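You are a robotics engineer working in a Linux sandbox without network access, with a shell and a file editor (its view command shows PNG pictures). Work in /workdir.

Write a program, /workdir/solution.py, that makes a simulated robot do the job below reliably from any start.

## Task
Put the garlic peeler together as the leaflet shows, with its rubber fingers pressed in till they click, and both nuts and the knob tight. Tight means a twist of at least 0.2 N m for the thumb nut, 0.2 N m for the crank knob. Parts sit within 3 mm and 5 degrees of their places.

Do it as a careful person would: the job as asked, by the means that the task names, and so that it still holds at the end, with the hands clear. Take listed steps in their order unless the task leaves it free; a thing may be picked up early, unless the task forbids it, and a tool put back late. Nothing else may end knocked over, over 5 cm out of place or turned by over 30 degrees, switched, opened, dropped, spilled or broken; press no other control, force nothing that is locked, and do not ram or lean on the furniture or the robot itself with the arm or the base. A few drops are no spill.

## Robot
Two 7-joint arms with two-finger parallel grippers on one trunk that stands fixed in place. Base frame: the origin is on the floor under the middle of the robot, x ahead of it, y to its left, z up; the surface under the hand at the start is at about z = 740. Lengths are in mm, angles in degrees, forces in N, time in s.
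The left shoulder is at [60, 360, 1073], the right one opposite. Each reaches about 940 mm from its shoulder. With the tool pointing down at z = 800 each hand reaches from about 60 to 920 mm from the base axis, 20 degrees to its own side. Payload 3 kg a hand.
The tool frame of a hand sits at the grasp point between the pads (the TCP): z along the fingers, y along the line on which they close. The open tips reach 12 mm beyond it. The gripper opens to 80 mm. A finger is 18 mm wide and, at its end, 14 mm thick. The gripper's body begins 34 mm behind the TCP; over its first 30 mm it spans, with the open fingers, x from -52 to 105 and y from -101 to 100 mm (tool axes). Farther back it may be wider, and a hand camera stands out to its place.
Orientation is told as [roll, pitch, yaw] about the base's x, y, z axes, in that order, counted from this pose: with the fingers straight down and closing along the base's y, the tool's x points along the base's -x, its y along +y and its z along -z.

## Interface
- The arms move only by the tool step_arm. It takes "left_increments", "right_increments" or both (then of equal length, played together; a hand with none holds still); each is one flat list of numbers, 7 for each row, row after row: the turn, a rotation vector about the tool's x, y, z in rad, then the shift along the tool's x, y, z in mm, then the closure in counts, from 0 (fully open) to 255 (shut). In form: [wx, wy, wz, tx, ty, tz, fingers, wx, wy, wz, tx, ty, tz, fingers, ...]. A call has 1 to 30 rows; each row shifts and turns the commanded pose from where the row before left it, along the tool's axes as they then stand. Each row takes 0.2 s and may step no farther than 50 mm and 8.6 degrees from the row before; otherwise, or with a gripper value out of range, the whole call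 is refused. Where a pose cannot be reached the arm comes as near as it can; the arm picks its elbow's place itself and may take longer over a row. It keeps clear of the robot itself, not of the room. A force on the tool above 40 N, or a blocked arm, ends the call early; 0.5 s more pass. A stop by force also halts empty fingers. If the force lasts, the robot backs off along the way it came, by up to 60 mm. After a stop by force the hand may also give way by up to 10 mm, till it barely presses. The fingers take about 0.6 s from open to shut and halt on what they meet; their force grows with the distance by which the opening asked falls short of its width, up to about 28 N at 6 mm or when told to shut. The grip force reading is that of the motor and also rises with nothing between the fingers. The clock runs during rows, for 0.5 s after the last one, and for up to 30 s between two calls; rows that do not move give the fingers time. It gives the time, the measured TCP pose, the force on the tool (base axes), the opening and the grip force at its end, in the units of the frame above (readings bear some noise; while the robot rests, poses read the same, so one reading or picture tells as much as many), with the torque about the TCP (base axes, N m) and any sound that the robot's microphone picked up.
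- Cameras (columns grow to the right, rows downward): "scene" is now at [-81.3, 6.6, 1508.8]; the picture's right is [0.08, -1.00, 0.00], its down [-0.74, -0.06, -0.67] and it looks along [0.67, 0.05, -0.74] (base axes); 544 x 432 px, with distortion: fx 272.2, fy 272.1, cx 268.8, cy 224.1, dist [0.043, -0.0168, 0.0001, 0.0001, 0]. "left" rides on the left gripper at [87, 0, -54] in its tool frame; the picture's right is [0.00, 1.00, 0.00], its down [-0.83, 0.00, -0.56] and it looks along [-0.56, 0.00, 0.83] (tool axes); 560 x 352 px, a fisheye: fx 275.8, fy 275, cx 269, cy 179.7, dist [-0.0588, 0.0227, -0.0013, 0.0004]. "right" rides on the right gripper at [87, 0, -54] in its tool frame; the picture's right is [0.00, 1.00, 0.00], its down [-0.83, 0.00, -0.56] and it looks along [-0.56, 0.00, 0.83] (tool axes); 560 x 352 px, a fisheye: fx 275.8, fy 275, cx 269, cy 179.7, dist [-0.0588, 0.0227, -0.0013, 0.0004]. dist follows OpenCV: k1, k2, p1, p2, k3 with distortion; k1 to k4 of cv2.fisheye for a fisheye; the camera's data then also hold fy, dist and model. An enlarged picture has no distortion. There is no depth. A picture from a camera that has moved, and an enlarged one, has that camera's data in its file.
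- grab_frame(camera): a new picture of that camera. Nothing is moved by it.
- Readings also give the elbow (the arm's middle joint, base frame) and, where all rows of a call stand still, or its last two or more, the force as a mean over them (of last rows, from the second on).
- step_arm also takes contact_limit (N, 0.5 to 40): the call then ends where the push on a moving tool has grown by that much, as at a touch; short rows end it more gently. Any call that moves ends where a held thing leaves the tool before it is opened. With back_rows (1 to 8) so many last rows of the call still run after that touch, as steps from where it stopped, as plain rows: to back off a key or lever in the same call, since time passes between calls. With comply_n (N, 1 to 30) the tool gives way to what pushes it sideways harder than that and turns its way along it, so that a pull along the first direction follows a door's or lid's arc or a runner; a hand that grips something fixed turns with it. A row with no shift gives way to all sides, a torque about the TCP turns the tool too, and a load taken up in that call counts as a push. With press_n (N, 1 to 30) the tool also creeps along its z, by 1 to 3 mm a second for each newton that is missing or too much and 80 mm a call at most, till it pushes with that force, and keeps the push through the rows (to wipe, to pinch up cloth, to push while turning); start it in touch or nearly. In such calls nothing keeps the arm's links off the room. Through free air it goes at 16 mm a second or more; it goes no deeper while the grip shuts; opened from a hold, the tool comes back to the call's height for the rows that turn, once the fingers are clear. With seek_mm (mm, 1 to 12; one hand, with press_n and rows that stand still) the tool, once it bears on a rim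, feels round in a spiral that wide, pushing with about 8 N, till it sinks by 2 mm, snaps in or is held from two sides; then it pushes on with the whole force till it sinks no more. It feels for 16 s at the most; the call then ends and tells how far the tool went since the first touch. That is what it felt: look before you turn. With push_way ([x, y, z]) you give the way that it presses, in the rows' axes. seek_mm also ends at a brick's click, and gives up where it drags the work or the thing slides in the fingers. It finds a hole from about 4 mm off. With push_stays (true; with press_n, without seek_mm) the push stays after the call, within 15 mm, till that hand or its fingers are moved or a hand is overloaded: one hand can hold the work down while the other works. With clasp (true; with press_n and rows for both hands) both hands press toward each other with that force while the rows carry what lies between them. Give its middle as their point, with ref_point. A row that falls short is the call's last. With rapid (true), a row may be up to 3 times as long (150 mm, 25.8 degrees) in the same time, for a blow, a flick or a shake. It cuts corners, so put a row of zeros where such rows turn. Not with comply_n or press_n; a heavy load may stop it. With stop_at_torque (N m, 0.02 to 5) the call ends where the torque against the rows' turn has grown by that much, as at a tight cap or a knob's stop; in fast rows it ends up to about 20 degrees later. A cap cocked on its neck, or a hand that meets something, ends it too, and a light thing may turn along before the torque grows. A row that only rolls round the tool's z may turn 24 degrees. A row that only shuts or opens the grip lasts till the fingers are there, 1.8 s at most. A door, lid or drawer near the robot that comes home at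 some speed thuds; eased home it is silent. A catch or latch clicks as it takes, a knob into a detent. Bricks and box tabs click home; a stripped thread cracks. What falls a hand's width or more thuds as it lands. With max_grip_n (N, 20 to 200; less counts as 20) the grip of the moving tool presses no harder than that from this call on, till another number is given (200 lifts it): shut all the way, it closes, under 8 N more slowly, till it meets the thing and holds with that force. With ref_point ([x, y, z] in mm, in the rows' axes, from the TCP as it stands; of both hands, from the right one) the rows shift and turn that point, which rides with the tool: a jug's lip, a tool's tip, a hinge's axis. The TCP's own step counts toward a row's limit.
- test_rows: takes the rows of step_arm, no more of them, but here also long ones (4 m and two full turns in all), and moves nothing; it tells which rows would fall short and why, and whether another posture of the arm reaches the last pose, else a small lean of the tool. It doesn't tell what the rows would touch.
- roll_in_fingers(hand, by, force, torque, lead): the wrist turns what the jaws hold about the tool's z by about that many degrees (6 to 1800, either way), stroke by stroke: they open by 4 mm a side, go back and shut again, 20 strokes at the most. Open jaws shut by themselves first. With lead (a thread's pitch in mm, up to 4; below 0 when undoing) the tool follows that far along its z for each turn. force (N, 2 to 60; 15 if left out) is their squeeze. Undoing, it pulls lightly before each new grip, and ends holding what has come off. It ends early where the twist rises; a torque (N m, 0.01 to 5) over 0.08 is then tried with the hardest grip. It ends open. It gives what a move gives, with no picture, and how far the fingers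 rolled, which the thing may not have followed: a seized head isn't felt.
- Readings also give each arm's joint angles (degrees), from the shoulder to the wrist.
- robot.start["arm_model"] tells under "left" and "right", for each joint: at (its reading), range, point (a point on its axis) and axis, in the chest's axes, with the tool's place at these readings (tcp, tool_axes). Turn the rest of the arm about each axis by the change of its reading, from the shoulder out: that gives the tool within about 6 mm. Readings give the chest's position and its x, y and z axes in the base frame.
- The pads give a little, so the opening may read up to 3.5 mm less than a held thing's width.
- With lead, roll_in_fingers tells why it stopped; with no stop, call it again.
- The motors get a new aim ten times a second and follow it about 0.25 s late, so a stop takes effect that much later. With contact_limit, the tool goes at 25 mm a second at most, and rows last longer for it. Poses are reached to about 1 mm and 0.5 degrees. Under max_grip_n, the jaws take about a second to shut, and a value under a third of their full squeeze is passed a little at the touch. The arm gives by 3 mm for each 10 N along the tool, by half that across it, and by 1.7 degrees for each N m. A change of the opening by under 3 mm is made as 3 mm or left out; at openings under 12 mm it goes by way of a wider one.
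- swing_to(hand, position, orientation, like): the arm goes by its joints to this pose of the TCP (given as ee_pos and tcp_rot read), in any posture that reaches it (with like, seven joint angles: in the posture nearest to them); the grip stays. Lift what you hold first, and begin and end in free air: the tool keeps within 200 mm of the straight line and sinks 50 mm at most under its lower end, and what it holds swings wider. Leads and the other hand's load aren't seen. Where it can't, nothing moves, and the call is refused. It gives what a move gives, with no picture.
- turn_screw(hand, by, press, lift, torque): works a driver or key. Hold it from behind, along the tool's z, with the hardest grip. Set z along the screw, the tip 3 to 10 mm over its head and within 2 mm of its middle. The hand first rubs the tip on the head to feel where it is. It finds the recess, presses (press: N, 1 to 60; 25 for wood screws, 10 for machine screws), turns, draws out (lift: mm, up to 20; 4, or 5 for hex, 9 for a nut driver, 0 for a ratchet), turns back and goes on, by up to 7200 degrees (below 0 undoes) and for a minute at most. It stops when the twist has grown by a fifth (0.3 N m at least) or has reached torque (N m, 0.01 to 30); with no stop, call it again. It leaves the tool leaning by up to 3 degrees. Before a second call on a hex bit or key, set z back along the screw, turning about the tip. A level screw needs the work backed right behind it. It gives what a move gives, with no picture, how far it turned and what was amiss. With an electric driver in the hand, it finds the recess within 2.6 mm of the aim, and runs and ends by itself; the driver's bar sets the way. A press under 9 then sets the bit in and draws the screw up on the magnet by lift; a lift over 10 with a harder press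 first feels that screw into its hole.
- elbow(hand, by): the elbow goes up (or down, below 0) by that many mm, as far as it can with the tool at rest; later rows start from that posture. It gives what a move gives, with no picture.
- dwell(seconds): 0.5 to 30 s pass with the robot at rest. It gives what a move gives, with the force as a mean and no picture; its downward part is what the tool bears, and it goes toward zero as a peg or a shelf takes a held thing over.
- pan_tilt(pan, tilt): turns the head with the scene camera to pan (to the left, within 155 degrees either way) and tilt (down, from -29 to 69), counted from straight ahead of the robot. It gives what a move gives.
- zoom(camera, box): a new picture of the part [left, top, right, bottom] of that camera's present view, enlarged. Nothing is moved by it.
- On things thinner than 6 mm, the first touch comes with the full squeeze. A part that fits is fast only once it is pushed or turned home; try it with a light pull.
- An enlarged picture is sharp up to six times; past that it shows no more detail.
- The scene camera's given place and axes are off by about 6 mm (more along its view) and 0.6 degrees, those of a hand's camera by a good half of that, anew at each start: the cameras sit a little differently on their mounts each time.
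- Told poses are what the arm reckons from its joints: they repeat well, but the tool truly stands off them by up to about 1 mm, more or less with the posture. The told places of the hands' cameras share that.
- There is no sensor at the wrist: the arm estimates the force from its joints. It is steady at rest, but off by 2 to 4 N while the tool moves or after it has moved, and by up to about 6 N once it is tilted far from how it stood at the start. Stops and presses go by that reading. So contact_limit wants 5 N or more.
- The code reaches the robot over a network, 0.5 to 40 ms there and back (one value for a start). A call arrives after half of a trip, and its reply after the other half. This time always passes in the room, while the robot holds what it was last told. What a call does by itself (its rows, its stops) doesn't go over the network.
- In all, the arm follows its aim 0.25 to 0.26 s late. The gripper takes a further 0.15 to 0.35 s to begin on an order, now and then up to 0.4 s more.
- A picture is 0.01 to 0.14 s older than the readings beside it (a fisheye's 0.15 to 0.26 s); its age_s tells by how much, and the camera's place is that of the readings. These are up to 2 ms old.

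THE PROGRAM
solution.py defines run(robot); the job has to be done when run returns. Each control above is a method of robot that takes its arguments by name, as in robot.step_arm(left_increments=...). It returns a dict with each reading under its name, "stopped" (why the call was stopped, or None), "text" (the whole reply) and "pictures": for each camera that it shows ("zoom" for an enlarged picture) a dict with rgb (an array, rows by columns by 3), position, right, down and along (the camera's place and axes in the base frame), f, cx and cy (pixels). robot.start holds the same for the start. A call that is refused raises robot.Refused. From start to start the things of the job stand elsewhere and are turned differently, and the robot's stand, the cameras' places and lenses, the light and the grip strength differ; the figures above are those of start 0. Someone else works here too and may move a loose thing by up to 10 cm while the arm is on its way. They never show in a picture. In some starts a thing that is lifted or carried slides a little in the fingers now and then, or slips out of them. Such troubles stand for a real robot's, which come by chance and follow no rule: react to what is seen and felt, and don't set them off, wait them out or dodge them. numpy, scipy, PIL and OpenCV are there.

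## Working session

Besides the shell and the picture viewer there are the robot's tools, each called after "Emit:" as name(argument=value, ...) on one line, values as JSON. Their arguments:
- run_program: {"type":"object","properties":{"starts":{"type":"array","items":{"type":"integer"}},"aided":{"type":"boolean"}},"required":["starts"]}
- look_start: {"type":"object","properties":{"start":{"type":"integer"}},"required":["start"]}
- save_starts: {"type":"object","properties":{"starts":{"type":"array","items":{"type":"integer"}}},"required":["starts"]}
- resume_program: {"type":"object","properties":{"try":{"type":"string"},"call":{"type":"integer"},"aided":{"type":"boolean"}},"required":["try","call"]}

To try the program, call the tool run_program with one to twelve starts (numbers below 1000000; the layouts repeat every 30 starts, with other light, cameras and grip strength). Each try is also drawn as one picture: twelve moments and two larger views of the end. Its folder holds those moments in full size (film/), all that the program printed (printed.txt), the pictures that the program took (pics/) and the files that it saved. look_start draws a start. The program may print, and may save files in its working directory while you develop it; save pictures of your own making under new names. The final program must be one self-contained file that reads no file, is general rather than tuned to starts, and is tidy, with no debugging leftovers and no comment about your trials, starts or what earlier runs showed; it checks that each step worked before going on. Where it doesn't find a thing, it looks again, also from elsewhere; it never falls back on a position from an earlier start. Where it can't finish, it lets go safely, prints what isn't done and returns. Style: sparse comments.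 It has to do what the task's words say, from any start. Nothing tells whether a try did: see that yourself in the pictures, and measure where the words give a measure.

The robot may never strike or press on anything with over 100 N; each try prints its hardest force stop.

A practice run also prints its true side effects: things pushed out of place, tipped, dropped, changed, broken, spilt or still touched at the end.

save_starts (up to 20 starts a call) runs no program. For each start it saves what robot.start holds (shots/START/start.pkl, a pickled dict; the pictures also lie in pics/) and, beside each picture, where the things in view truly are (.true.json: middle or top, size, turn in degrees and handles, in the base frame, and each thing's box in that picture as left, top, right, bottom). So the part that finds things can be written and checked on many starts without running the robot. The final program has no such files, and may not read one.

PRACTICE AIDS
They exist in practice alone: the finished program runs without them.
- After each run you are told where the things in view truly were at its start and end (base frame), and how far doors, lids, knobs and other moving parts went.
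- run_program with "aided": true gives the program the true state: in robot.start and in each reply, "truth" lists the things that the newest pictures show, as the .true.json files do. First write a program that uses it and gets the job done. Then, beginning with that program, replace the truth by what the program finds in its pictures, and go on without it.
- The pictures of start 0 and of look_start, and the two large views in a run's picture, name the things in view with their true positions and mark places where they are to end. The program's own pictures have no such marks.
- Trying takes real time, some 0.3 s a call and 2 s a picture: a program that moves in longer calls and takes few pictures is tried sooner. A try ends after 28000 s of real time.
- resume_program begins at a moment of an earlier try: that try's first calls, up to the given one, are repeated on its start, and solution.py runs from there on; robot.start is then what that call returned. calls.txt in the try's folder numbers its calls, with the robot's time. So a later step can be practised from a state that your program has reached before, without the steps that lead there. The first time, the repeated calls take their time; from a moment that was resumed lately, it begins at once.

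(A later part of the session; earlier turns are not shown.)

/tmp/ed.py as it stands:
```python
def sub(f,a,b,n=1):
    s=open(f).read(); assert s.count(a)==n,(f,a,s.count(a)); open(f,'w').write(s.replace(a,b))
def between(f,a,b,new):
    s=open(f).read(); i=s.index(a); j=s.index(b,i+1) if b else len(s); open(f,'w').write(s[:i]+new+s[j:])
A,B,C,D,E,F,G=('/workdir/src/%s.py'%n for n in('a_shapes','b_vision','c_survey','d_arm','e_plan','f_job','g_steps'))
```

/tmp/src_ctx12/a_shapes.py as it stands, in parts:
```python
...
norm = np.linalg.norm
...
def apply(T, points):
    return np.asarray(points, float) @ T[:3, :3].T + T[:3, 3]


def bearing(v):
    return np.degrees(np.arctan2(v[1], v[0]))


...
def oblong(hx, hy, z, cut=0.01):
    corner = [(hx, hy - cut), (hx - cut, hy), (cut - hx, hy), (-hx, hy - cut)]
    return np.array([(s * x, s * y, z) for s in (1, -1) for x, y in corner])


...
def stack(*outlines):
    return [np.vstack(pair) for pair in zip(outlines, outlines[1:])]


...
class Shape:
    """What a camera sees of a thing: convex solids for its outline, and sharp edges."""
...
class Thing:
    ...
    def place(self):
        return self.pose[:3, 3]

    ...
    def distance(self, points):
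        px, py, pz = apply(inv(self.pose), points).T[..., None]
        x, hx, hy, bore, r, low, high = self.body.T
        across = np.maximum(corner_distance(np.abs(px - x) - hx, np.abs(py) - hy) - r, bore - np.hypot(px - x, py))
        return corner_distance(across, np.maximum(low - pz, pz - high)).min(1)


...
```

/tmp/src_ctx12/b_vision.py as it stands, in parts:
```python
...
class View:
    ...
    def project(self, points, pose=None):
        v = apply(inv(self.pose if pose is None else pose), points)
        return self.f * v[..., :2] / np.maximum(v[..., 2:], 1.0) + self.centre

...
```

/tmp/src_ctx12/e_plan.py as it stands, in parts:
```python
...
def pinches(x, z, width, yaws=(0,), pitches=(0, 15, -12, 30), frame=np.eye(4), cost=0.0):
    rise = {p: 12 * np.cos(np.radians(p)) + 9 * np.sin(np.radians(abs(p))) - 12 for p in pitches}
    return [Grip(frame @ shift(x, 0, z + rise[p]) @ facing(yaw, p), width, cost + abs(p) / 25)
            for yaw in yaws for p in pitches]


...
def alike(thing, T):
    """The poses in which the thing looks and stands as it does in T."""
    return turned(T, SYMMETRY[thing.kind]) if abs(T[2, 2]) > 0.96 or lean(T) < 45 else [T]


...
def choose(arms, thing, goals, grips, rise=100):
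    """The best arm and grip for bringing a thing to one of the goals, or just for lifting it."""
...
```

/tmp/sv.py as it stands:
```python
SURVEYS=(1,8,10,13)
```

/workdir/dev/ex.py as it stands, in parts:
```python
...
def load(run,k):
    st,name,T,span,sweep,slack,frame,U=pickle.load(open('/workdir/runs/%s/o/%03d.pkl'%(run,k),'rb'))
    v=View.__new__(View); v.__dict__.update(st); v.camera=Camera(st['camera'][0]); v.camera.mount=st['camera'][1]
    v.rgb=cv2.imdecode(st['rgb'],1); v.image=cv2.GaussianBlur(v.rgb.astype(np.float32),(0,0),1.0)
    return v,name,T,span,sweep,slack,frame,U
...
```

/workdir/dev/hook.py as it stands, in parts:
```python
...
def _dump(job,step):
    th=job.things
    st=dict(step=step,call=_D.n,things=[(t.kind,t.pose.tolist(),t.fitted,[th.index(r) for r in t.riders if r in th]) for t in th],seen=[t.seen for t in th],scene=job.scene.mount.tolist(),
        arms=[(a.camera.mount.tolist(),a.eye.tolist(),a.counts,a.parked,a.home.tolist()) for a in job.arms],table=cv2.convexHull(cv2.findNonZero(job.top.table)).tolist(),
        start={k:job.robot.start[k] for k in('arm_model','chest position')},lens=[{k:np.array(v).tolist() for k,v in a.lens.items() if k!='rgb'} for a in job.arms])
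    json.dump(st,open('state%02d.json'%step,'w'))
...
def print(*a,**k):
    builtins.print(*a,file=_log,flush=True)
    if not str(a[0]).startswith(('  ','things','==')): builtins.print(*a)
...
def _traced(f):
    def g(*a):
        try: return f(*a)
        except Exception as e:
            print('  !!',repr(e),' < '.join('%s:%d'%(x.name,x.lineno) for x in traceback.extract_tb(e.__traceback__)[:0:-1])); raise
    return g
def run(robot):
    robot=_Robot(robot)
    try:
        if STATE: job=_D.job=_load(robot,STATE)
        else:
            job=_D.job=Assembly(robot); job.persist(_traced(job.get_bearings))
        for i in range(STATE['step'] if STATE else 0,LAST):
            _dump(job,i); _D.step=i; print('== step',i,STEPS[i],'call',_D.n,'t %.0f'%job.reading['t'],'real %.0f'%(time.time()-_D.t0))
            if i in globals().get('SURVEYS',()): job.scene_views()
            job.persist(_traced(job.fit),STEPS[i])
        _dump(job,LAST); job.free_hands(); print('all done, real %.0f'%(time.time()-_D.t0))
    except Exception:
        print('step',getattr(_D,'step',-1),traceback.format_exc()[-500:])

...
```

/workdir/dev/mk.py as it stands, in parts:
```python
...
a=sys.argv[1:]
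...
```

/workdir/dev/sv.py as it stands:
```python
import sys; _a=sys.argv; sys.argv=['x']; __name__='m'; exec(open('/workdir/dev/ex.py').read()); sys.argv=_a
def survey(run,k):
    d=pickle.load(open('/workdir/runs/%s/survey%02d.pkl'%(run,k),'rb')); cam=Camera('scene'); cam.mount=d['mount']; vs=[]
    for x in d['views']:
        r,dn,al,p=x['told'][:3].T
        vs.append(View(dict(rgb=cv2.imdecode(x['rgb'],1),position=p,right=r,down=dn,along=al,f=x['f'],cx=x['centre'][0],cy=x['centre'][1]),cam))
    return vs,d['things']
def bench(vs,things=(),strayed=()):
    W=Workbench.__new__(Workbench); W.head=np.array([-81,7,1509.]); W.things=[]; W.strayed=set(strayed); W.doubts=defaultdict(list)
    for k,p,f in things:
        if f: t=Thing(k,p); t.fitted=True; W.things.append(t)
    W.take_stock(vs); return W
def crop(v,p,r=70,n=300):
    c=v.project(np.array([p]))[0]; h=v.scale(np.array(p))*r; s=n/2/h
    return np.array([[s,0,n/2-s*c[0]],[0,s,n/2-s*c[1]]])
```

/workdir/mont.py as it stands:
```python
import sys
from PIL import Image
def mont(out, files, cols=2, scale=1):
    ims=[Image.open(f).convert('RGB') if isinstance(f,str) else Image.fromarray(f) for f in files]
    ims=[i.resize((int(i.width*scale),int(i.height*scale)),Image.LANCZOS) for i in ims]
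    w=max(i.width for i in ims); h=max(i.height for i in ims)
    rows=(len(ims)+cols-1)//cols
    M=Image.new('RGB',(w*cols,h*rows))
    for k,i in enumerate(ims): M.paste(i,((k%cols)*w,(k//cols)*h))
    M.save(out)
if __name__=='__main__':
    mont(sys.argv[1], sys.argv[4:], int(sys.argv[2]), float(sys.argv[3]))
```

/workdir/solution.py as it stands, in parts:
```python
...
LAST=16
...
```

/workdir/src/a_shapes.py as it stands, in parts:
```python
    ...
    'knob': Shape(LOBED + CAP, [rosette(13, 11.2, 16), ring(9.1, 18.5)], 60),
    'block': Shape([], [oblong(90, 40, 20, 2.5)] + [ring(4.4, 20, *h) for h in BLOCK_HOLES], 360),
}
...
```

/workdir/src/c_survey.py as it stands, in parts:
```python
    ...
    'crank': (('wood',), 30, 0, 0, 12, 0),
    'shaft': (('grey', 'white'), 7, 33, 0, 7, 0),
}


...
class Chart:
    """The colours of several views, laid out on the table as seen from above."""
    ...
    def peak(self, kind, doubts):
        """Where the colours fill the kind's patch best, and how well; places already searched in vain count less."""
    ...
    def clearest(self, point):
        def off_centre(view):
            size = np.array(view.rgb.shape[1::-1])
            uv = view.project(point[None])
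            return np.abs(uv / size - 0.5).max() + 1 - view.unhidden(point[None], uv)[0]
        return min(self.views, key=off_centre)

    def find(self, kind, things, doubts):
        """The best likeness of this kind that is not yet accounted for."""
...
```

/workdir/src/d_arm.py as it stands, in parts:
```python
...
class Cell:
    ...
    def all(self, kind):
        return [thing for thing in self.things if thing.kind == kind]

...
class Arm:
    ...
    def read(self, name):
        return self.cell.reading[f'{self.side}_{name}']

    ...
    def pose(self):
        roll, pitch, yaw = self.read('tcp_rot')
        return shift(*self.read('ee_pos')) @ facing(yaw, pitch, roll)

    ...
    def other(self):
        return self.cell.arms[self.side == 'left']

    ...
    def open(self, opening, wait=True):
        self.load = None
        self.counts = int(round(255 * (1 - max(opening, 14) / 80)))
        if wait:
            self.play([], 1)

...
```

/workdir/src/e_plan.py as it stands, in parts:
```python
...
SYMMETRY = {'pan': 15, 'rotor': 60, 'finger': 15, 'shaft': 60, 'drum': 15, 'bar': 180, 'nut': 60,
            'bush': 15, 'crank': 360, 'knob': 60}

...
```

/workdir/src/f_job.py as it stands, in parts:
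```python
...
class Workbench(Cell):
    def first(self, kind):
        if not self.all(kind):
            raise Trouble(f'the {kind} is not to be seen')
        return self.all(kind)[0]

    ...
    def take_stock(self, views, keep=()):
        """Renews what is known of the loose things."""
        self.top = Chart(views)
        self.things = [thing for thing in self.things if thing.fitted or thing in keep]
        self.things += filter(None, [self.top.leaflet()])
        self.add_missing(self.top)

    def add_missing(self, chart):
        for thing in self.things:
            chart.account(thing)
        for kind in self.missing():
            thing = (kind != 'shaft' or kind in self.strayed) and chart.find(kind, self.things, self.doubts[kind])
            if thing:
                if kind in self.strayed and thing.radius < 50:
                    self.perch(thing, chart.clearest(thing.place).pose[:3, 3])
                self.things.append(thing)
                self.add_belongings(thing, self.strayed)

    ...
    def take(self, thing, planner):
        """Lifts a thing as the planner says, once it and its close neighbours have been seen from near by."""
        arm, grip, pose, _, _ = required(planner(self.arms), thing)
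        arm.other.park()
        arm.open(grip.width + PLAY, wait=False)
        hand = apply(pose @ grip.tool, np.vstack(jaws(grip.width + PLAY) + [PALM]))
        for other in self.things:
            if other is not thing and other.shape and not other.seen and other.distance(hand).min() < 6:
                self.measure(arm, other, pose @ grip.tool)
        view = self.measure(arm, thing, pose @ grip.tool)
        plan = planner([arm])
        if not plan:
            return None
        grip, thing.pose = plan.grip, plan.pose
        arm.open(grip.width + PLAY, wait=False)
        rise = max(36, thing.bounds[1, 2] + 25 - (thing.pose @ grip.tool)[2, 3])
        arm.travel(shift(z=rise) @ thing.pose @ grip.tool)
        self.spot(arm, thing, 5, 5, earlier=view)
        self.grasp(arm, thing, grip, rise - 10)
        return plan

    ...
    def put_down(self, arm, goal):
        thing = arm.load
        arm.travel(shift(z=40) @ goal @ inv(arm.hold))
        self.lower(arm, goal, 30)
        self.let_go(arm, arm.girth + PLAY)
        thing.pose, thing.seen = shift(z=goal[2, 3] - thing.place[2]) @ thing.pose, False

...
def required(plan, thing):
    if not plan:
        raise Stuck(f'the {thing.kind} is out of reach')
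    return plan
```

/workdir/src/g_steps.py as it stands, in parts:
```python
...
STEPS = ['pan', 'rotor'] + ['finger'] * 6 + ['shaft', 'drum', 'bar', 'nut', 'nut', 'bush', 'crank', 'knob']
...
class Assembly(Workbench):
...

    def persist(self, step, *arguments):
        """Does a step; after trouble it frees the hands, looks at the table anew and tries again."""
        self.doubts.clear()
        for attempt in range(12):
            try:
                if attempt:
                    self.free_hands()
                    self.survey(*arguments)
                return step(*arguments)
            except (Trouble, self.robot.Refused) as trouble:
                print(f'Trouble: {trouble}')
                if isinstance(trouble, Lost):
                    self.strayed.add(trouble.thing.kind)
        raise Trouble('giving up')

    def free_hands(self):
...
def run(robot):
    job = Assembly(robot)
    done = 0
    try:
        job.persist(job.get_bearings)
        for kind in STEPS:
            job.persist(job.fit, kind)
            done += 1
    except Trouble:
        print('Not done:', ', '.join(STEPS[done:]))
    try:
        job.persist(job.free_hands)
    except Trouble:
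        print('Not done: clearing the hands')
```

View /workdir/v/a.png

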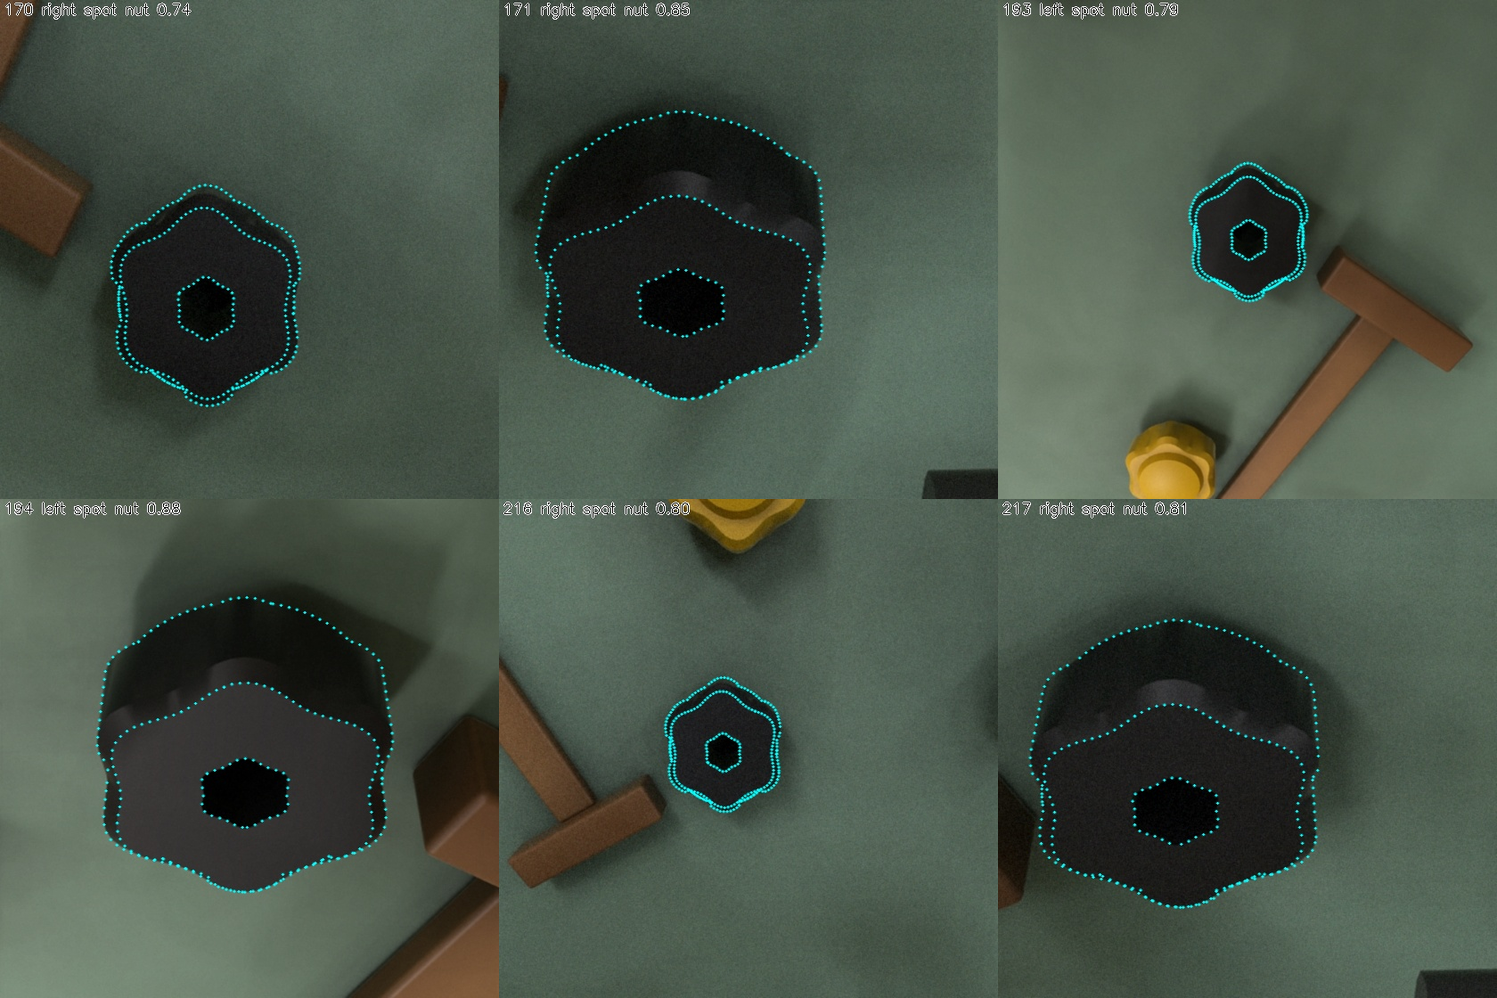

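```bash
cd /workdir; python - <<'EOF'
import json,numpy as np
for k in (0,9,10,11,12,13):
    st=json.load(open('runs/038_start98/state%02d.json'%k))
    print(k,[(t[0],np.array(t[1])[:3,3].round().tolist(),round(float(np.degrees(np.arctan2(t[1][1][0],t[1][0][0])))),t[2]) for t in st['things'] if t[0] in('rails','bar','nut')])
EOF
grep -n "Trouble\|put down\|grasp bar\|== step" runs/038_start98/log.txt | cut -c1-120; grep -n "TRUTH.*bar" runs/038_start98/log.txt | cut -c1-170; grep -n "spot bar" runs/038_start98/log.txt | cut -c1-170
```

```text
0 [('bar', [575.0, 93.0, 752.0], 87, False), ('rails', [575.0, 93.0, 740.0], 87, False), ('nut', [485.0, 166.0, 740.0], -11, False), ('nut', [429.0, 35.0, 740.0], 6, False)]
9 [('bar', [575.0, 93.0, 752.0], 88, False), ('rails', [575.0, 93.0, 740.0], 88, False), ('nut', [485.0, 166.0, 740.0], -11, False), ('nut', [429.0, 35.0, 740.0], 6, False)]
10 [('bar', [575.0, 93.0, 752.0], 88, False), ('rails', [575.0, 93.0, 740.0], 88, False), ('nut', [485.0, 166.0, 740.0], -11, False), ('nut', [429.0, 35.0, 740.0], 6, False)]
11 [('rails', [574.0, 93.0, 740.0], 88, True), ('bar', [712.0, 95.0, 832.0], -93, True), ('nut', [485.0, 166.0, 740.0], -11, False), ('nut', [429.0, 35.0, 740.0], 6, False)]
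12 [('rails', [574.0, 93.0, 740.0], 88, True), ('bar', [712.0, 95.0, 832.0], -93, True), ('nut', [485.0, 166.0, 740.0], -11, False), ('nut', [715.0, 191.0, 842.0], -29, True)]
13 [('rails', [574.0, 93.0, 740.0], 88, True), ('bar', [712.0, 95.0, 832.0], -93, True), ('nut', [715.0, 191.0, 842.0], -29, True), ('nut', [707.0, -5.0, 842.0], -45, True)]
19:== step 0 pan call 32 t 72 real 188
36:== step 1 rotor call 58 t 126 real 253
52:== step 2 finger call 84 t 168 real 307
75:== step 3 finger call 131 t 254 real 408
100:== step 4 finger call 176 t 337 real 515
112:  > put down at [460.   0. 749.]
138:== step 5 finger call 239 t 464 real 671
165:== step 6 finger call 288 t 562 real 782
176:  > put down at [500.   0. 749.]
202:== step 7 finger call 364 t 720 real 970
211:Trouble: the finger could not be gripped
239:  > put down at [460.   0. 749.]
264:== step 8 shaft call 469 t 934 real 1220
281:== step 9 drum call 499 t 989 real 1279
296:== step 10 bar call 522 t 1031 real 1331
302:  > grasp bar [574.  93. 752.] w38.0/38.0 cost 1.7 gap 9.6
306:Trouble: the bar slipped out of the fingers
341:  > grasp bar [579.  98. 741.] w38.0/38.0 cost 1.7 gap 10.2
345:  > put down at [ 601. -150.  740.]
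353:  > grasp bar [ 600. -150.  741.] w37.6/38.0 cost 0.0 gap 15.8
366:== step 11 nut call 601 t 1194 real 1539
391:== step 12 nut call 645 t 1400 real 1944
399:Trouble: the nut could not be gripped
428:Trouble: the nut could not be gripped
457:Trouble: the nut could not be gripped
509:== step 13 bush call 779 t 1788 real 2513
533:== step 14 crank call 817 t 1858 real 2672
551:== step 15 knob call 843 t 1902 real 2742
340:  TRUTH {'name': 'bearing bar', 'centre': [579.0, 99.0, 745.0], 'yaw': -96.0, 'tilt': 180, 'foot_top_z': [740.0, 750.0]}
342:  TRUTH {'name': 'bearing bar', 'centre': [601.0, -151.0, 765.0], 'yaw': -90.0, 'tilt': 170, 'foot_top_z': [740.0, 791.0]}
352:  TRUTH {'name': 'bearing bar', 'centre': [600.0, -150.0, 745.0], 'yaw': -90.0, 'tilt': 180, 'foot_top_z': [740.0, 750.0]}
355:  TRUTH {'name': 'bearing bar', 'centre': [712.0, 94.0, 888.0], 'yaw': -92.0, 'tilt': 179, 'foot_top_z': [882.0, 893.0]}
364:  TRUTH {'name': 'bearing bar', 'centre': [712.0, 94.0, 837.0], 'yaw': -92.0, 'tilt': 180, 'foot_top_z': [832.0, 842.0]}
298:  [123] r spot bar share 0.92 d[0.4 0.4 0.8] r[-0.  -0.   0.6] -> [575.   93.5 752.9] yaw 88.1 lean 0.0
299:  [124] r spot bar share 0.81 d[-0.9 -0.1 -0.3] r[-0. -0.  0.] -> [574.1  93.4 752.5] yaw -91.9 lean 0.0
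307:  [125] l spot bar share 0.36 d[-12.2 -41.7  -0.3] r[0.5 0.5 7.2] -> [753.2  79.4 831.7] yaw 94.5 lean 0.7
308:  [126] l spot bar share 0.33 d[-40.5 -30.9   0.7] r[-0.   1.  -9.3] -> [740.8  51.6 828.4] yaw 78.2 lean 8.1
309:  [127] l spot bar share 0.45 d[-31.1 -12.1   0.5] r[1.8 1.4 2.3] -> [722.5  62.  834.2] yaw 89.4 lean 6.4
310:  [128] l spot bar share 0.35 d[-37.  -39.4   0.4] r[-0.6 -0.3 10.8] -> [749.7  55.1 837.6] yaw 98.1 lean 7.7
311:  [129] l spot bar share 0.39 d[-16.6 -36.   -2.6] r[ 4.6 -0.7  0.9] -> [747.3  75.8 827.1] yaw 88.1 lean 9.8
312:  [130] l spot bar share 0.32 d[-17.5 -32.6  -0.4] r[ 0.8 -0.9 17.7] -> [743.8  74.5 837.6] yaw 104.9 lean 1.2
313:  [131] l spot bar share 0.45 d[-12.  -45.3  -1.2] r[2.3 2.2 3.2] -> [756.2  79.5 830.5] yaw 90.8 lean 10.4
314:  [132] l spot bar share 0.45 d[-33.   -8.8  -0.1] r[3.1 1.5 2.2] -> [719.2  60.2 839.1] yaw 89.3 lean 5.2
315:  [133] l spot bar share 0.36 d[ -6.4 -36.7   0.8] r[-1.2  1.2  1.8] -> [748.5  85.6 839.6] yaw 89.1 lean 9.2
316:  [134] l spot bar share 0.36 d[-17.9 -39.5   1.9] r[-0.7  0.7 12. ] -> [750.7  73.7 837.4] yaw 99.3 lean 7.4
317:  [135] l spot bar share 0.36 d[-16.9 -34.8  -0. ] r[-0.7 -2.1  8.6] -> [746.1  75.  844. ] yaw 95.8 lean 2.2
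318:  [136] l spot bar share 0.53 d[-11.3 -43.2  -4.2] r[7.1 1.5 2.4] -> [753.8  80.2 833.8] yaw 89.9 lean 15.2
319:  [137] l spot bar share 0.52 d[-33.2 -42.6   0.6] r[-1.1 -1.6  3.7] -> [752.6  58.3 850.5] yaw 91.1 lean 9.2
320:  [138] l spot bar share 0.42 d[-40.5 -34.1   0.8] r[-1.5 -0.1  3.1] -> [744.3  52.  850.4] yaw 90.4 lean 8.0
321:  [139] l spot bar share 0.34 d[-22.6 -28.2  -3.5] r[ 6.8 -0.4  1.1] -> [739.3  70.3 837.4] yaw 88.3 lean 10.8
322:  [140] l spot bar share 0.42 d[-29.5 -28.2  -1.3] r[ 2.7  0.5 13.5] -> [738.9  62.7 848.7] yaw 100.7 lean 2.7
323:  [141] l spot bar share 0.38 d[-12.7 -33.8   0.1] r[0.7 0.4 6.2] -> [744.9  79.3 845.4] yaw 93.4 lean 8.7
324:  [142] l spot bar share 0.56 d[-39.4 -39.1   0.8] r[-1.2  0.7  2.7] -> [748.8  52.4 856.2] yaw 89.8 lean 9.3
325:  [143] l spot bar share 0.56 d[-41.1 -35.4   3. ] r[-4.7  0.4 -2.3] -> [745.6  51.6 858.6] yaw 84.9 lean 9.7
326:  [144] l spot bar share 0.38 d[-20.1 -32.5  -0.5] r[ 2.3  1.1 11.8] -> [743.6  72.2 846.7] yaw 99.1 lean 7.0
327:  [145] l spot bar share 0.33 d[-31.2 -40.2  -2. ] r[ 2.1  0.4 -6.2] -> [750.8  60.5 854. ] yaw 81.1 lean 2.1
328:  [146] l spot bar share 0.38 d[-25.3 -32.2  -2.4] r[ 1.  -1.3  7.9] -> [742.4  66.8 849.1] yaw 94.9 lean 9.2
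329:  [147] l spot bar share 0.32 d[-31.9 -41.7  -1.4] r[ 1.5  1.4 -3.2] -> [752.1  59.7 860.5] yaw 83.9 lean 6.6
330:  [148] l spot bar share 0.34 d[-30.2 -42.6  -0.2] r[-0.7 -0.5 -8.9] -> [753.3  61.6 860. ] yaw 78.3 lean 7.5
331:  [149] l spot bar share 0.27 d[-26.1 -21.2   0.6] r[-1.4 -0.  -5.2] -> [732.   66.7 853. ] yaw 82.0 lean 8.1
335:  [150] r spot bar share 0.71 d[ 9.8 -2.8 -1.2] r[0.  0.  0.5] -> [578.9  94.7 750.8] yaw 84.7 lean 0.0
337:  [152] r spot bar share 0.61 d[-1.3 -2.2 -1. ] r[ 0.  -0.  -0.1] -> [578.3  95.5 741.6] yaw -95.5 lean 2.0
348:  [155] l spot bar share 0.98 d[-1.5  0.4  0.4] r[-0.   0.  -0.4] -> [ 599.8 -150.   740.2] yaw -90.1 lean 0.3
349:  [156] l spot bar share 0.92 d[0.4 0.  0.4] r[-0.  0. -0.] -> [ 600.2 -150.   740.6] yaw -90.2 lean 0.3
365:  [160] l spot bar share 0.92 d[-0.3  1.7  0.9] r[ 0.  -0.  -0.5] -> [712.1  95.  832.9] yaw -92.7 lean 0.0
```

```bash
cd /workdir; sed -n '296,306p;332,346p' runs/038_start98/log.txt | cut -c1-220; cat > /tmp/d3.py <<'EOF'
exec(open('/workdir/dev/sv.py').read())
ims=[]
for k in (2,3,4,6):
    vs,things=survey('038_start98',k)
    p=np.array([530,90,745.]); v=Chart(vs).clearest(p); ims.append(cv2.warpAffine(v.rgb,crop(v,p,170,420),(420,420)))
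mont('/workdir/v/a.png',ims,4)
EOF
ls runs/038_start98/survey*; timeout 100 python /tmp/d3.py
```

```text
== step 10 bar call 522 t 1031 real 1331
  #524 t1042 elbow r {'hand': 'right' 'by': 400} p[253.3 -700.6 1100.4] e[3.3 -0.6 0.4] F[0 0 1] w23.8 [-34 -32 -23 143 -13 67 -19] 
  [123] r spot bar share 0.92 d[0.4 0.4 0.8] r[-0.  -0.   0.6] -> [575.   93.5 752.9] yaw 88.1 lean 0.0
  [124] r spot bar share 0.81 d[-0.9 -0.1 -0.3] r[-0. -0.  0.] -> [574.1  93.4 752.5] yaw -91.9 lean 0.0
      both 0.52 d[ 0.   0.1 -0.1] -> [574.2  93.5 752.5] yaw -91.9 lean 0.0
  #531 t1056  r {'contact_limit': 9} p[571.1 -6.6 765.2] e[0.1 0.2 0.5] F[1 0 1] w47.9  
  > grasp bar [574.  93. 752.] w38.0/38.0 cost 1.7 gap 9.6
  #536 t1066  r  p[512.3 33.8 928.3] e[13.0 -6.9 135.3] F[0 1 -1] w0.0  stopped in row 21 (right hand): the held thing left the tool; the commanded pose is now the measured one
  travel failed: goal [ 595.   42.  793.   -0.   -0. -132.] at [ 600.   41.  928.    0.   -0. -109.] joints [37.6, 18.8, 3.6, 115.8, -1.7, 45.3, 65.4] strain 0.17
  !! Lost('the bar slipped out of the fingers') check_load:891 < play:881 < travel:981 < _trav:2049 < put_down:1476 < g:2010 < set_aside:1528 < fetch:1639 < fit:1839
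Trouble: the bar slipped out of the fingers
  #542 t1096 dwell r {'seconds': 0.5} p[250.7 -700.3 1099.1] e[0.7 -0.3 -0.9] F[0 1 1] w0.0  
  > things [('leaflet', [809, -84]), ('bar', [569, 97]), ('block', [496, -127]), ('knob', [484, 94]), ('bush', [419, 211]), ('nut', [485, 166]), ('nut', [429, 35]), ('crank', [498, 471])] missing []
  #550 t1104 elbow r {'hand': 'right' 'by': 400} p[251.2 -699.9 1099.0] e[1.2 0.1 -1.0] F[0 1 1] w0.0 [-50 -29 -10 143 -5 66 -27] 
  [150] r spot bar share 0.71 d[ 9.8 -2.8 -1.2] r[0.  0.  0.5] -> [578.9  94.7 750.8] yaw 84.7 lean 0.0
  [151] r examine bar share 0.93 d[ 9.9 -0.  -7.2] r[-1.4  2.   0.4] -> [579.5  97.3 743.8] yaw 84.6 lean 2.4
  [152] r spot bar share 0.61 d[-1.3 -2.2 -1. ] r[ 0.  -0.  -0.1] -> [578.3  95.5 741.6] yaw -95.5 lean 2.0
      both 0.66 d[ 0.2  2.2 -0.9] -> [578.9  97.8 740.6] yaw -95.2 lean 0.1
  #559 t1121  r {'contact_limit': 9} p[569.0 -1.4 754.5] e[-0.0 0.1 0.5] F[-1 1 0] w48.5  
  TRUTH {'name': 'bearing bar', 'centre': [579.0, 99.0, 745.0], 'yaw': -96.0, 'tilt': 180, 'foot_top_z': [740.0, 750.0]}
  > grasp bar [579.  98. 741.] w38.0/38.0 cost 1.7 gap 10.2
  TRUTH {'name': 'bearing bar', 'centre': [601.0, -151.0, 765.0], 'yaw': -90.0, 'tilt': 170, 'foot_top_z': [740.0, 791.0]}
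  #566 t1138  r {'contact_limit': 9} p[600.8 -250.4 753.8] e[0.8 -0.4 2.7] F[1 0 -1] w38.0  stopped in row 26 (right hand): the force on the tool changed by as much as was asked; the commanded pose now lies on the row's 
  > lower left [ 0.3 -0.3  1.7] tilt 0.5 F[0.8, -0.1, -1.4]
  > put down at [ 601. -150.  740.]
  [153] l spot stud share 0.87 d[ 1.1 -0.4 -0.2] r[ 0. -0. -0.] -> [708.6  -4.7 739.8] yaw 87.3 lean 0.0
runs/038_start98/survey01.pkl
runs/038_start98/survey02.pkl
runs/038_start98/survey03.pkl
runs/038_start98/survey04.pkl
runs/038_start98/survey05.pkl
runs/038_start98/survey06.pkl
```

View /workdir/v/a.png

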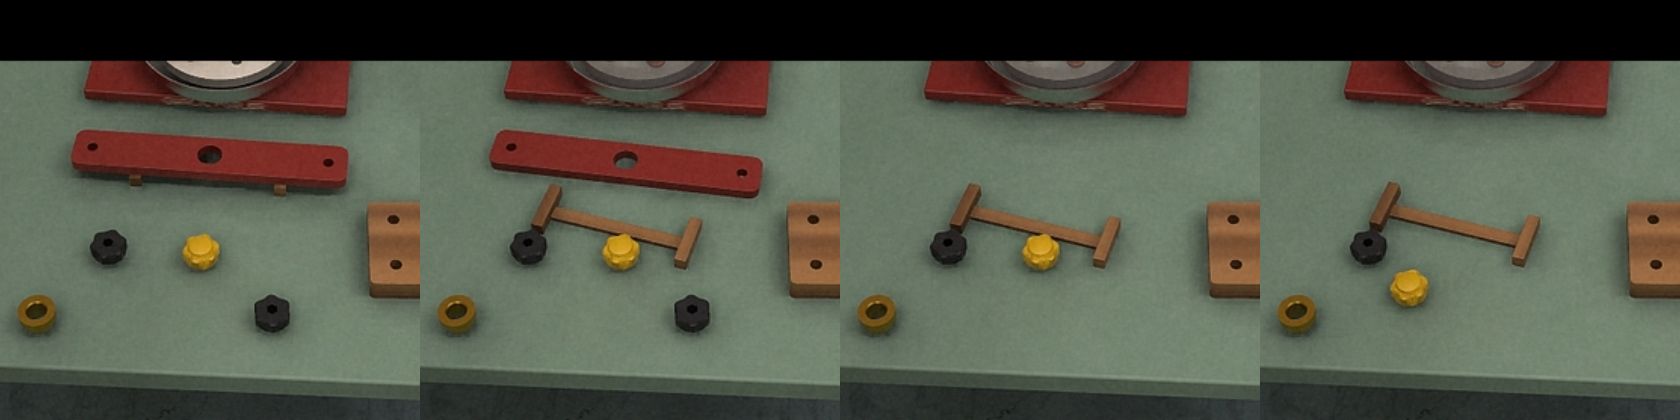

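```bash
cd /workdir; cat dev/mk.py; cat dev/ex.py | head -40; ls /tmp/*.py dev/; cat > /tmp/d4.py <<'EOF'
exec(open('/workdir/dev/sv.py').read())
out=[]
for k in (193,216):
    r=load('038_start98',k); v=r[0]
    for z in (752,):
        xs,ys=np.meshgrid(np.arange(420,580,0.25),np.arange(40,200,0.25),indexing='ij')
        uv=v.project(np.stack([xs,ys,np.full_like(xs,z)],-1)).astype(np.float32)
        im=cv2.remap(v.rgb,uv,None,cv2.INTER_LINEAR)
        im=np.clip(im*1.5,0,255).astype(np.uint8)
        im[::40]=im[::40]//2+100; im[:,::40]=im[:,::40]//2+100
        out.append(im)
    print(v.pose[:3,3])
mont('/workdir/v/a.png',out,2)
EOF
timeout 100 python /tmp/d4.py
```

```text
import sys,glob,json
# usage: mk.py final | mk.py LAST [statefile] [v]
src=''.join(open(f).read() for f in sorted(glob.glob('/workdir/src/[a-z]_*.py')))
a=sys.argv[1:]
if a[0]!='final':
    st=next((json.load(open(x)) for x in a if x.endswith('.json')),None)
    for x in a:
        if x.startswith('from='): st['step']=int(x[5:])
    src+=open('/workdir/dev/hook.py').read()+'\nLAST=%d\nVERBOSE=%s\nSTATE=%r\n'%(int(a[0]),'v' in a,st)
    for x in a:
        if x.endswith('.py'): src+=open(x).read()
    if st: print('resume call',st['call'])
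open('/workdir/solution.py','w').write(src); compile(src,'solution.py','exec')
import sys,pickle,time,glob,re; sys.path[:0]=['/workdir']
from mont import mont
exec(''.join(open(f).read() for f in sorted(glob.glob('/workdir/src/[a-f]_*.py'))))
np.set_printoptions(suppress=True,linewidth=150,precision=1)
def load(run,k):
    st,name,T,span,sweep,slack,frame,U=pickle.load(open('/workdir/runs/%s/o/%03d.pkl'%(run,k),'rb'))
    v=View.__new__(View); v.__dict__.update(st); v.camera=Camera(st['camera'][0]); v.camera.mount=st['camera'][1]
    v.rgb=cv2.imdecode(st['rgb'],1); v.image=cv2.GaussianBlur(v.rgb.astype(np.float32),(0,0),1.0)
    return v,name,T,span,sweep,slack,frame,U
def draw(v,shape,T,label,crop=True):
    im=np.clip(v.rgb*1.5,0,255).astype(np.uint8).copy()
    for u in v.outline(shape,T,200)[1]: cv2.circle(im,(int(u[0]*8),int(u[1]*8)),7,(0,255,255),-1,cv2.LINE_AA,3)
    if crop:
        c=v.project(apply(T,shape.centre)[None])[0]; h=v.scale(apply(T,shape.centre))*shape.radius*1.35
        im=cv2.warpAffine(im,np.array([[125/h,0,125-125/h*c[0]],[0,125/h,125-125/h*c[1]]]),(250,250))
    cv2.putText(im,label,(3,14),0,.45,(255,255,255),1); return im
def groups(run):
    L=[re.match(r'  \[(\d+)\] . (\w+) (\w+) share ([\d.]+)',l) for l in open('/workdir/runs/%s/log.txt'%run)]; L=[m.groups() for m in L if m]
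    out=[]
    for i,(k,who,kind,sh) in enumerate(L):
        if who=='examine' and L[i-1][1]!='examine':
            j=i
            while j<len(L) and L[j][1]=='examine': j+=1
            out.append((int(L[i-1][0]),kind,max(float(x[3]) for x in L[i:j])))
    return out
if __name__=='__main__':
    ims=[]; W=Workbench.__new__(Workbench); W.head=np.array([-81,7,1509.]); W.things=[]
    for run in sys.argv[2:]:
        for k,kind,old in groups(run):
            if kind not in sys.argv[1].split(','): continue
            v,name,T,*_=load(run,k); th=Thing(kind,T); t=time.time()
            U,share=W.examine(v,th); th.pose=U
            print(run[-7:],k,kind,'old %.2f new %.2f lean %.0f low %.1f  %.1fs'%(old,share,lean(U),th.bounds[0,2]+1,time.time()-t),flush=True)
            if share<float(sys.argv[0] and __import__("os").environ.get("BELOW",2)): ims.append(draw(v,th.shape,U,'%s:%d %.2f l%.0f'%(run[9:],k,share,lean(U))))
    mont('/workdir/v/a.png',ims,6)
/tmp/a.py
/tmp/b.py
/tmp/c.py
/tmp/c1.py
/tmp/d.py
/tmp/d1.py
/tmp/d2.py
/tmp/d3.py
/tmp/e.py
/tmp/e1.py
/tmp/e2.py
/tmp/e3.py
/tmp/e4.py
/tmp/ed.py
/tmp/f1.py
/tmp/f2.py
/tmp/f3.py
/tmp/fp.py
/tmp/g.py
/tmp/k.py
/tmp/k2.py
/tmp/k3.py
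/tmp/ks.py
/tmp/ks2.py
/tmp/ks3.py
/tmp/m1.py
/tmp/m2.py
/tmp/m3.py
/tmp/p1.py
/tmp/p2.py
/tmp/p3.py
/tmp/p4.py
/tmp/p5.py
/tmp/s1.py
/tmp/s2.py
/tmp/s3.py
/tmp/s4.py
/tmp/sh.py
/tmp/sh2.py
/tmp/sl.py
/tmp/st1.py
/tmp/st2.py
/tmp/sv.py
/tmp/t1.py
/tmp/t2.py
/tmp/t3.py
/tmp/t4.py
/tmp/t5.py
/tmp/t6.py
/tmp/t7.py
/tmp/x1.py
/tmp/x2.py
/tmp/x3.py
/tmp/x4.py

dev/:
cal0.pkl
dry.py
dryall.sh
e1.py
e2.py
e3.py
e4.py
e5.py
ex.py
fuzz.py
hook.py
lg.py
map.py
mk.py
mk.sh
mock.py
mock2.py
mount0.pkl
ov.py
pf.py
pf2.py
st.py
sv.py
truth.py
tv.py
vis0.py
x_bar.py
x_drop.py
x_fall.py
xlib.py
[477.1 192.  878.8]
[460.4 147.6 882.7]
```

View /workdir/v/a.png

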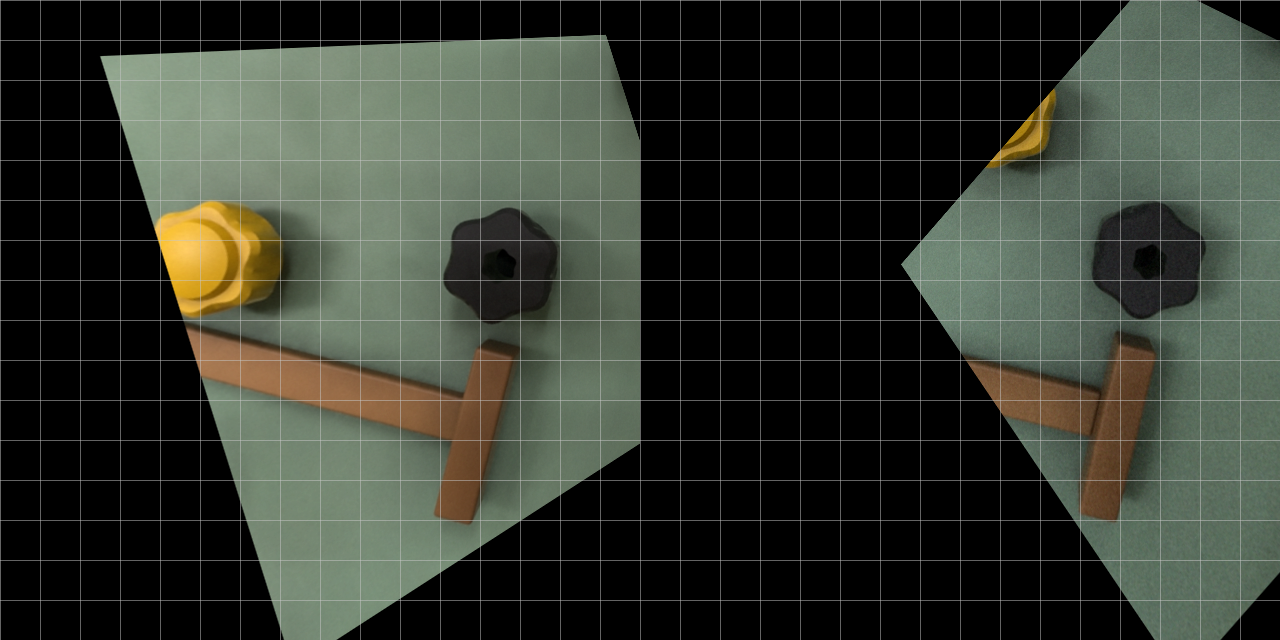

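```bash
cd /workdir; cat > /tmp/e2.py <<'EOF'
exec(open('/tmp/ed.py').read())
sub(A,"""    'block': Shape([], [oblong(90""","""    'rails': Shape([], [oblong(5, 22, 12) + (x, 0, 0) for x in (-55, 55)], 180),
    'block': Shape([], [oblong(90""")
sub(C,"""    'shaft': (('grey', 'white'), 7, 33, 0, 7, 0),
""","""    'shaft': (('grey', 'white'), 7, 33, 0, 7, 0),
    'rails': (('wood',), 3, 50, 0, 6, 0),
""")
sub(E,"""'bush': 15, 'crank': 360, 'knob': 60}""","""'bush': 15, 'crank': 360, 'knob': 60, 'rails': 180}""")
sub(F,"""        self.add_missing(self.top)

""","""        self.add_missing(self.top)
        moved = 'bar' in self.strayed and self.top.find('rails', self.things, ())
        for rails in self.all('rails') if moved else ():
            rails.pose = moved.pose

""")
sub(F,"""            thing = (kind != 'shaft' or kind in self.strayed) and chart.find(kind, self.things, self.doubts[kind])
""","""            alone = kind not in ('shaft', 'rails') or kind in self.strayed
            thing = alone and chart.find(kind, self.things, self.doubts[kind])
""")
sub(F,"""            if other is not thing and other.shape and not other.seen and other.distance(hand).min() < 6:
""","""            known = other is thing or other.seen or other.kind in ('rails', 'leaflet')
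            if not known and other.distance(hand).min() < 6:
""")
sub(G,"""    def persist(self, step, *arguments):""","""    def tidy_up(self):
        \"\"\"Brings back the bar's rails if the bar has fallen on them and pushed them away.\"\"\"
        if 'bar' not in self.strayed:
            return
        self.survey()
        rails = self.first('rails')
        places = alike(rails, rails.origin)
        if min(norm(apply(T - rails.pose, rails.cloud), axis=1).max() for T in places) > 28:
            plan = self.take(rails, lambda arms: choose(arms, rails, places, pinches(55, 14, 44, (0, 180))))
            self.put_down(required(plan, rails).arm, plan.goal @ plan.grip.tool @ plan.arm.hold)

    def persist(self, step, *arguments):""")
sub(G,"""            done += 1
    except Trouble:
        print('Not done:', ', '.join(STEPS[done:]))
""","""            done += 1
        job.persist(job.tidy_up)
    except Trouble:
        print('Not done:', ', '.join(STEPS[done:]) or "putting back the bar's rails")
""")
sub('/workdir/dev/hook.py',"_dump(job,LAST); job.free_hands();","_dump(job,LAST); job.persist(_traced(job.tidy_up)); job.free_hands();")
EOF
python /tmp/e2.py; cat > /tmp/d5.py <<'EOF'
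exec(open('/workdir/dev/sv.py').read())
for run,ks in (('038_start98',(2,3,4,6)),('038_start75',(4,5))):
  for k in ks:
    vs,things=survey(run,k)
    W=bench(vs,things,['bar']); print(run,k,[(t.kind,t.place.round(),round(bearing(t.pose[:,0]))) for t in W.things if t.kind in('rails','bar','crank')],[p[:3,3].round() for n,p,f in things if n=='rails'], W.top.peak('rails',())[0])
EOF
timeout 250 python /tmp/d5.py; cat dev/x_fall.py | head -50; cat dev/xlib.py
```

```text
038_start98 2 [('bar', array([575.,  93., 752.]), 88), ('rails', array([575.,  93., 740.]), 88), ('crank', array([498., 471., 740.]), -176)] [array([575.,  93., 740.])] 0.059034962207078934
038_start98 3 [('rails', array([514., 104., 740.]), 76), ('bar', array([569.,  97., 752.]), 84), ('crank', array([498., 471., 740.]), -176)] [array([574.,  93., 740.])] 0.09083690494298935
038_start98 4 [('rails', array([514., 105., 740.]), 76), ('bar', array([710.,  97., 832.]), -93), ('crank', array([498., 471., 740.]), -176)] [array([574.,  93., 740.])] 0.08698474615812302
038_start98 6 [('rails', array([516., 106., 740.]), 76), ('bar', array([710.,  97., 832.]), -93), ('crank', array([498., 471., 740.]), -176)] [array([574.,  93., 740.])] 0.1115541011095047
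038_start75 4 [('bar', array([580.,  90., 752.]), 87), ('rails', array([580.,  90., 740.]), 87), ('crank', array([520., 507., 740.]), 52)] [array([580.,  90., 740.])] 0.03222903236746788
038_start75 5 [('rails', array([615.,  59., 740.]), 99), ('bar', array([ 529., -114.,  740.]), 123), ('crank', array([520., 506., 740.]), 52)] [array([580.,  89., 740.])] 0.09209172427654266

_ins=Assembly.insert; _done=set()
def _insert(self,arm):
    th=arm.load; k=th.kind; key=(k,len([t for t in self.all(k) if t.fitted]))
    if key not in _done and (k!='finger' or key[1] in FING):
        _done.add(key); self.check_hold(arm)
        goal=self.sight_seat(arm,k,self.best_goal(arm,th,Grip(inv(arm.hold),arm.girth,0)))
        rng=np.random.default_rng(int(abs(goal[1,3])*100))
        if WHERE=='hover': arm.travel(shift(*rng.normal(0,1.5,2),SEATS[k].clear)@goal@inv(arm.hold))
        print('FALL',k,th.place.round(),'goal',goal[:3,3].round(),'real %.0f'%(time.time()-_D.t0))
        arm.open(min(80,arm.girth+25)); raise Lost(th,'slipped (forced)')
    return _ins(self,arm)
Assembly.insert=_insert
_wrap(Assembly,'look_at_seat',lambda s,r,k:'AT SEAT %s'%_desc(r.pose))
def _p2(self,step,*a):
    self.doubts.clear()
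    for attempt in range(5):
        try:
            if attempt: self.free_hands(); self.survey(*a)
            return step(*a)
        except (Trouble,self.robot.Refused) as e:
            print('Trouble:',e)
            if isinstance(e,Lost): self.strayed.add(e.thing.kind)
    raise Trouble('giving up')
Assembly.persist=_p2
WHERE='hover'; FING=(3,)
import numpy as np, pickle, time, cv2
from scipy.spatial.transform import Rotation as Rot
D0=np.diag([-1.,1,-1])
def rz(a): return Rot.from_euler('z',a,degrees=True).as_matrix()
def ry(a): return Rot.from_euler('y',a,degrees=True).as_matrix()
def rx(a): return Rot.from_euler('x',a,degrees=True).as_matrix()
def R_of(rpy): return Rot.from_euler('xyz',rpy,degrees=True).as_matrix()@D0
def ori(yaw,tilt=0): return rz(yaw)@ry(tilt)@D0
class X:
    def __init__(s,robot):
        s.r=robot; s.last=robot.start; s.g={h:int(np.clip(255*(1-robot.start[h+'_grip_width']/80),0,255)) for h in('left','right')}; s.pics=[]
    def pose(s,h): return np.array(s.last[h+'_ee_pos'],float),R_of(s.last[h+'_tcp_rot'])
    def rows(s,h,p,R,step=40,g=None):
        p0,R0=s.pose(h); p=np.array(p,float)
        rv=Rot.from_matrix(R0.T@R).as_rotvec()
        n=int(max(1,np.ceil(np.linalg.norm(p-p0)/step),np.ceil(np.linalg.norm(rv)/0.14)))
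        out=[];Rk=R0
        for k in range(n):
            out+=list(rv/n)+list(Rk.T@(p-p0)/n)+[s.g[h] if g is None else g]
            Rk=Rk@Rot.from_rotvec(rv/n).as_matrix()
        return [float(v) for v in out]
    def step(s,h,rows,**k):
        t=time.time()
        s.last=s.r.step_arm(**{h+'_increments':rows},**k); s.dt=time.time()-t
        return s.last
    def go(s,h,p,R,step=40,g=None,**k):
        if g is not None: s.g[h]=g
        r=s.rows(h,p,R,step)+[0,0,0,0,0,0,s.g[h]]*3
        for i in range(0,len(r),210): s.step(h,r[i:i+210],**k)
        p1,R1=s.pose(h)
        print(h,'go',np.round(p,1),'err',np.round(p1-p,1),np.round(np.degrees(Rot.from_matrix(R1@R.T).as_rotvec()),1),'F',s.last[h+'_force'],s.last['stopped'],'dt %.1f'%s.dt,'t',s.last['t'])
        return s.last
    def snap(s,h,box=None,tag=''):
        t=time.time()
        r=s.r.grab_frame(camera=h) if box is None else s.r.zoom(camera=h,box=[float(b) for b in box])
        p=dict(r['pictures'][h if box is None else 'zoom']); p['tag']=tag;p['cam']=h
        if h!='scene': p['pose']=s.pose(h)
        p['truth']=r.get('truth')
        s.pics.append(p); return p
    def save(s,n='pics.pkl'): pickle.dump(s.pics,open(n,'wb'))
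CP=np.array([87.,0,-54]); 
CA=np.array([[0,1,0],[-0.8264,0,-0.5631],[-0.5631,0,0.8264]]).T
def fish(v):
    r=np.hypot(v[0],v[1])+1e-9; t=np.arctan2(r,v[2]); d=t*(1-0.0588*t*t+0.0227*t**4-0.0013*t**6)
    return np.array([269+275.8*d*v[0]/r,179.7+275*d*v[1]/r])
def look(x,h,pt,rad,tag=''):
    p,R=x.pose(h); v=(R@CA).T@(np.array(pt)-p-R@CP)
    c=fish(v); r=276*rad/np.linalg.norm(v)
    b=[max(0,c[0]-r),max(0,c[1]-r),min(560,c[0]+r),min(352,c[1]+r)]
    return x.snap(h,b,tag)
def view(x,h,pt,d,yaw,tilt=0):
    R=ori(yaw,tilt); p=np.array(pt)-d*(R@CA[:,2])-R@CP
    p0,R0=x.pose(h)
    x.go(h,p,R)
```

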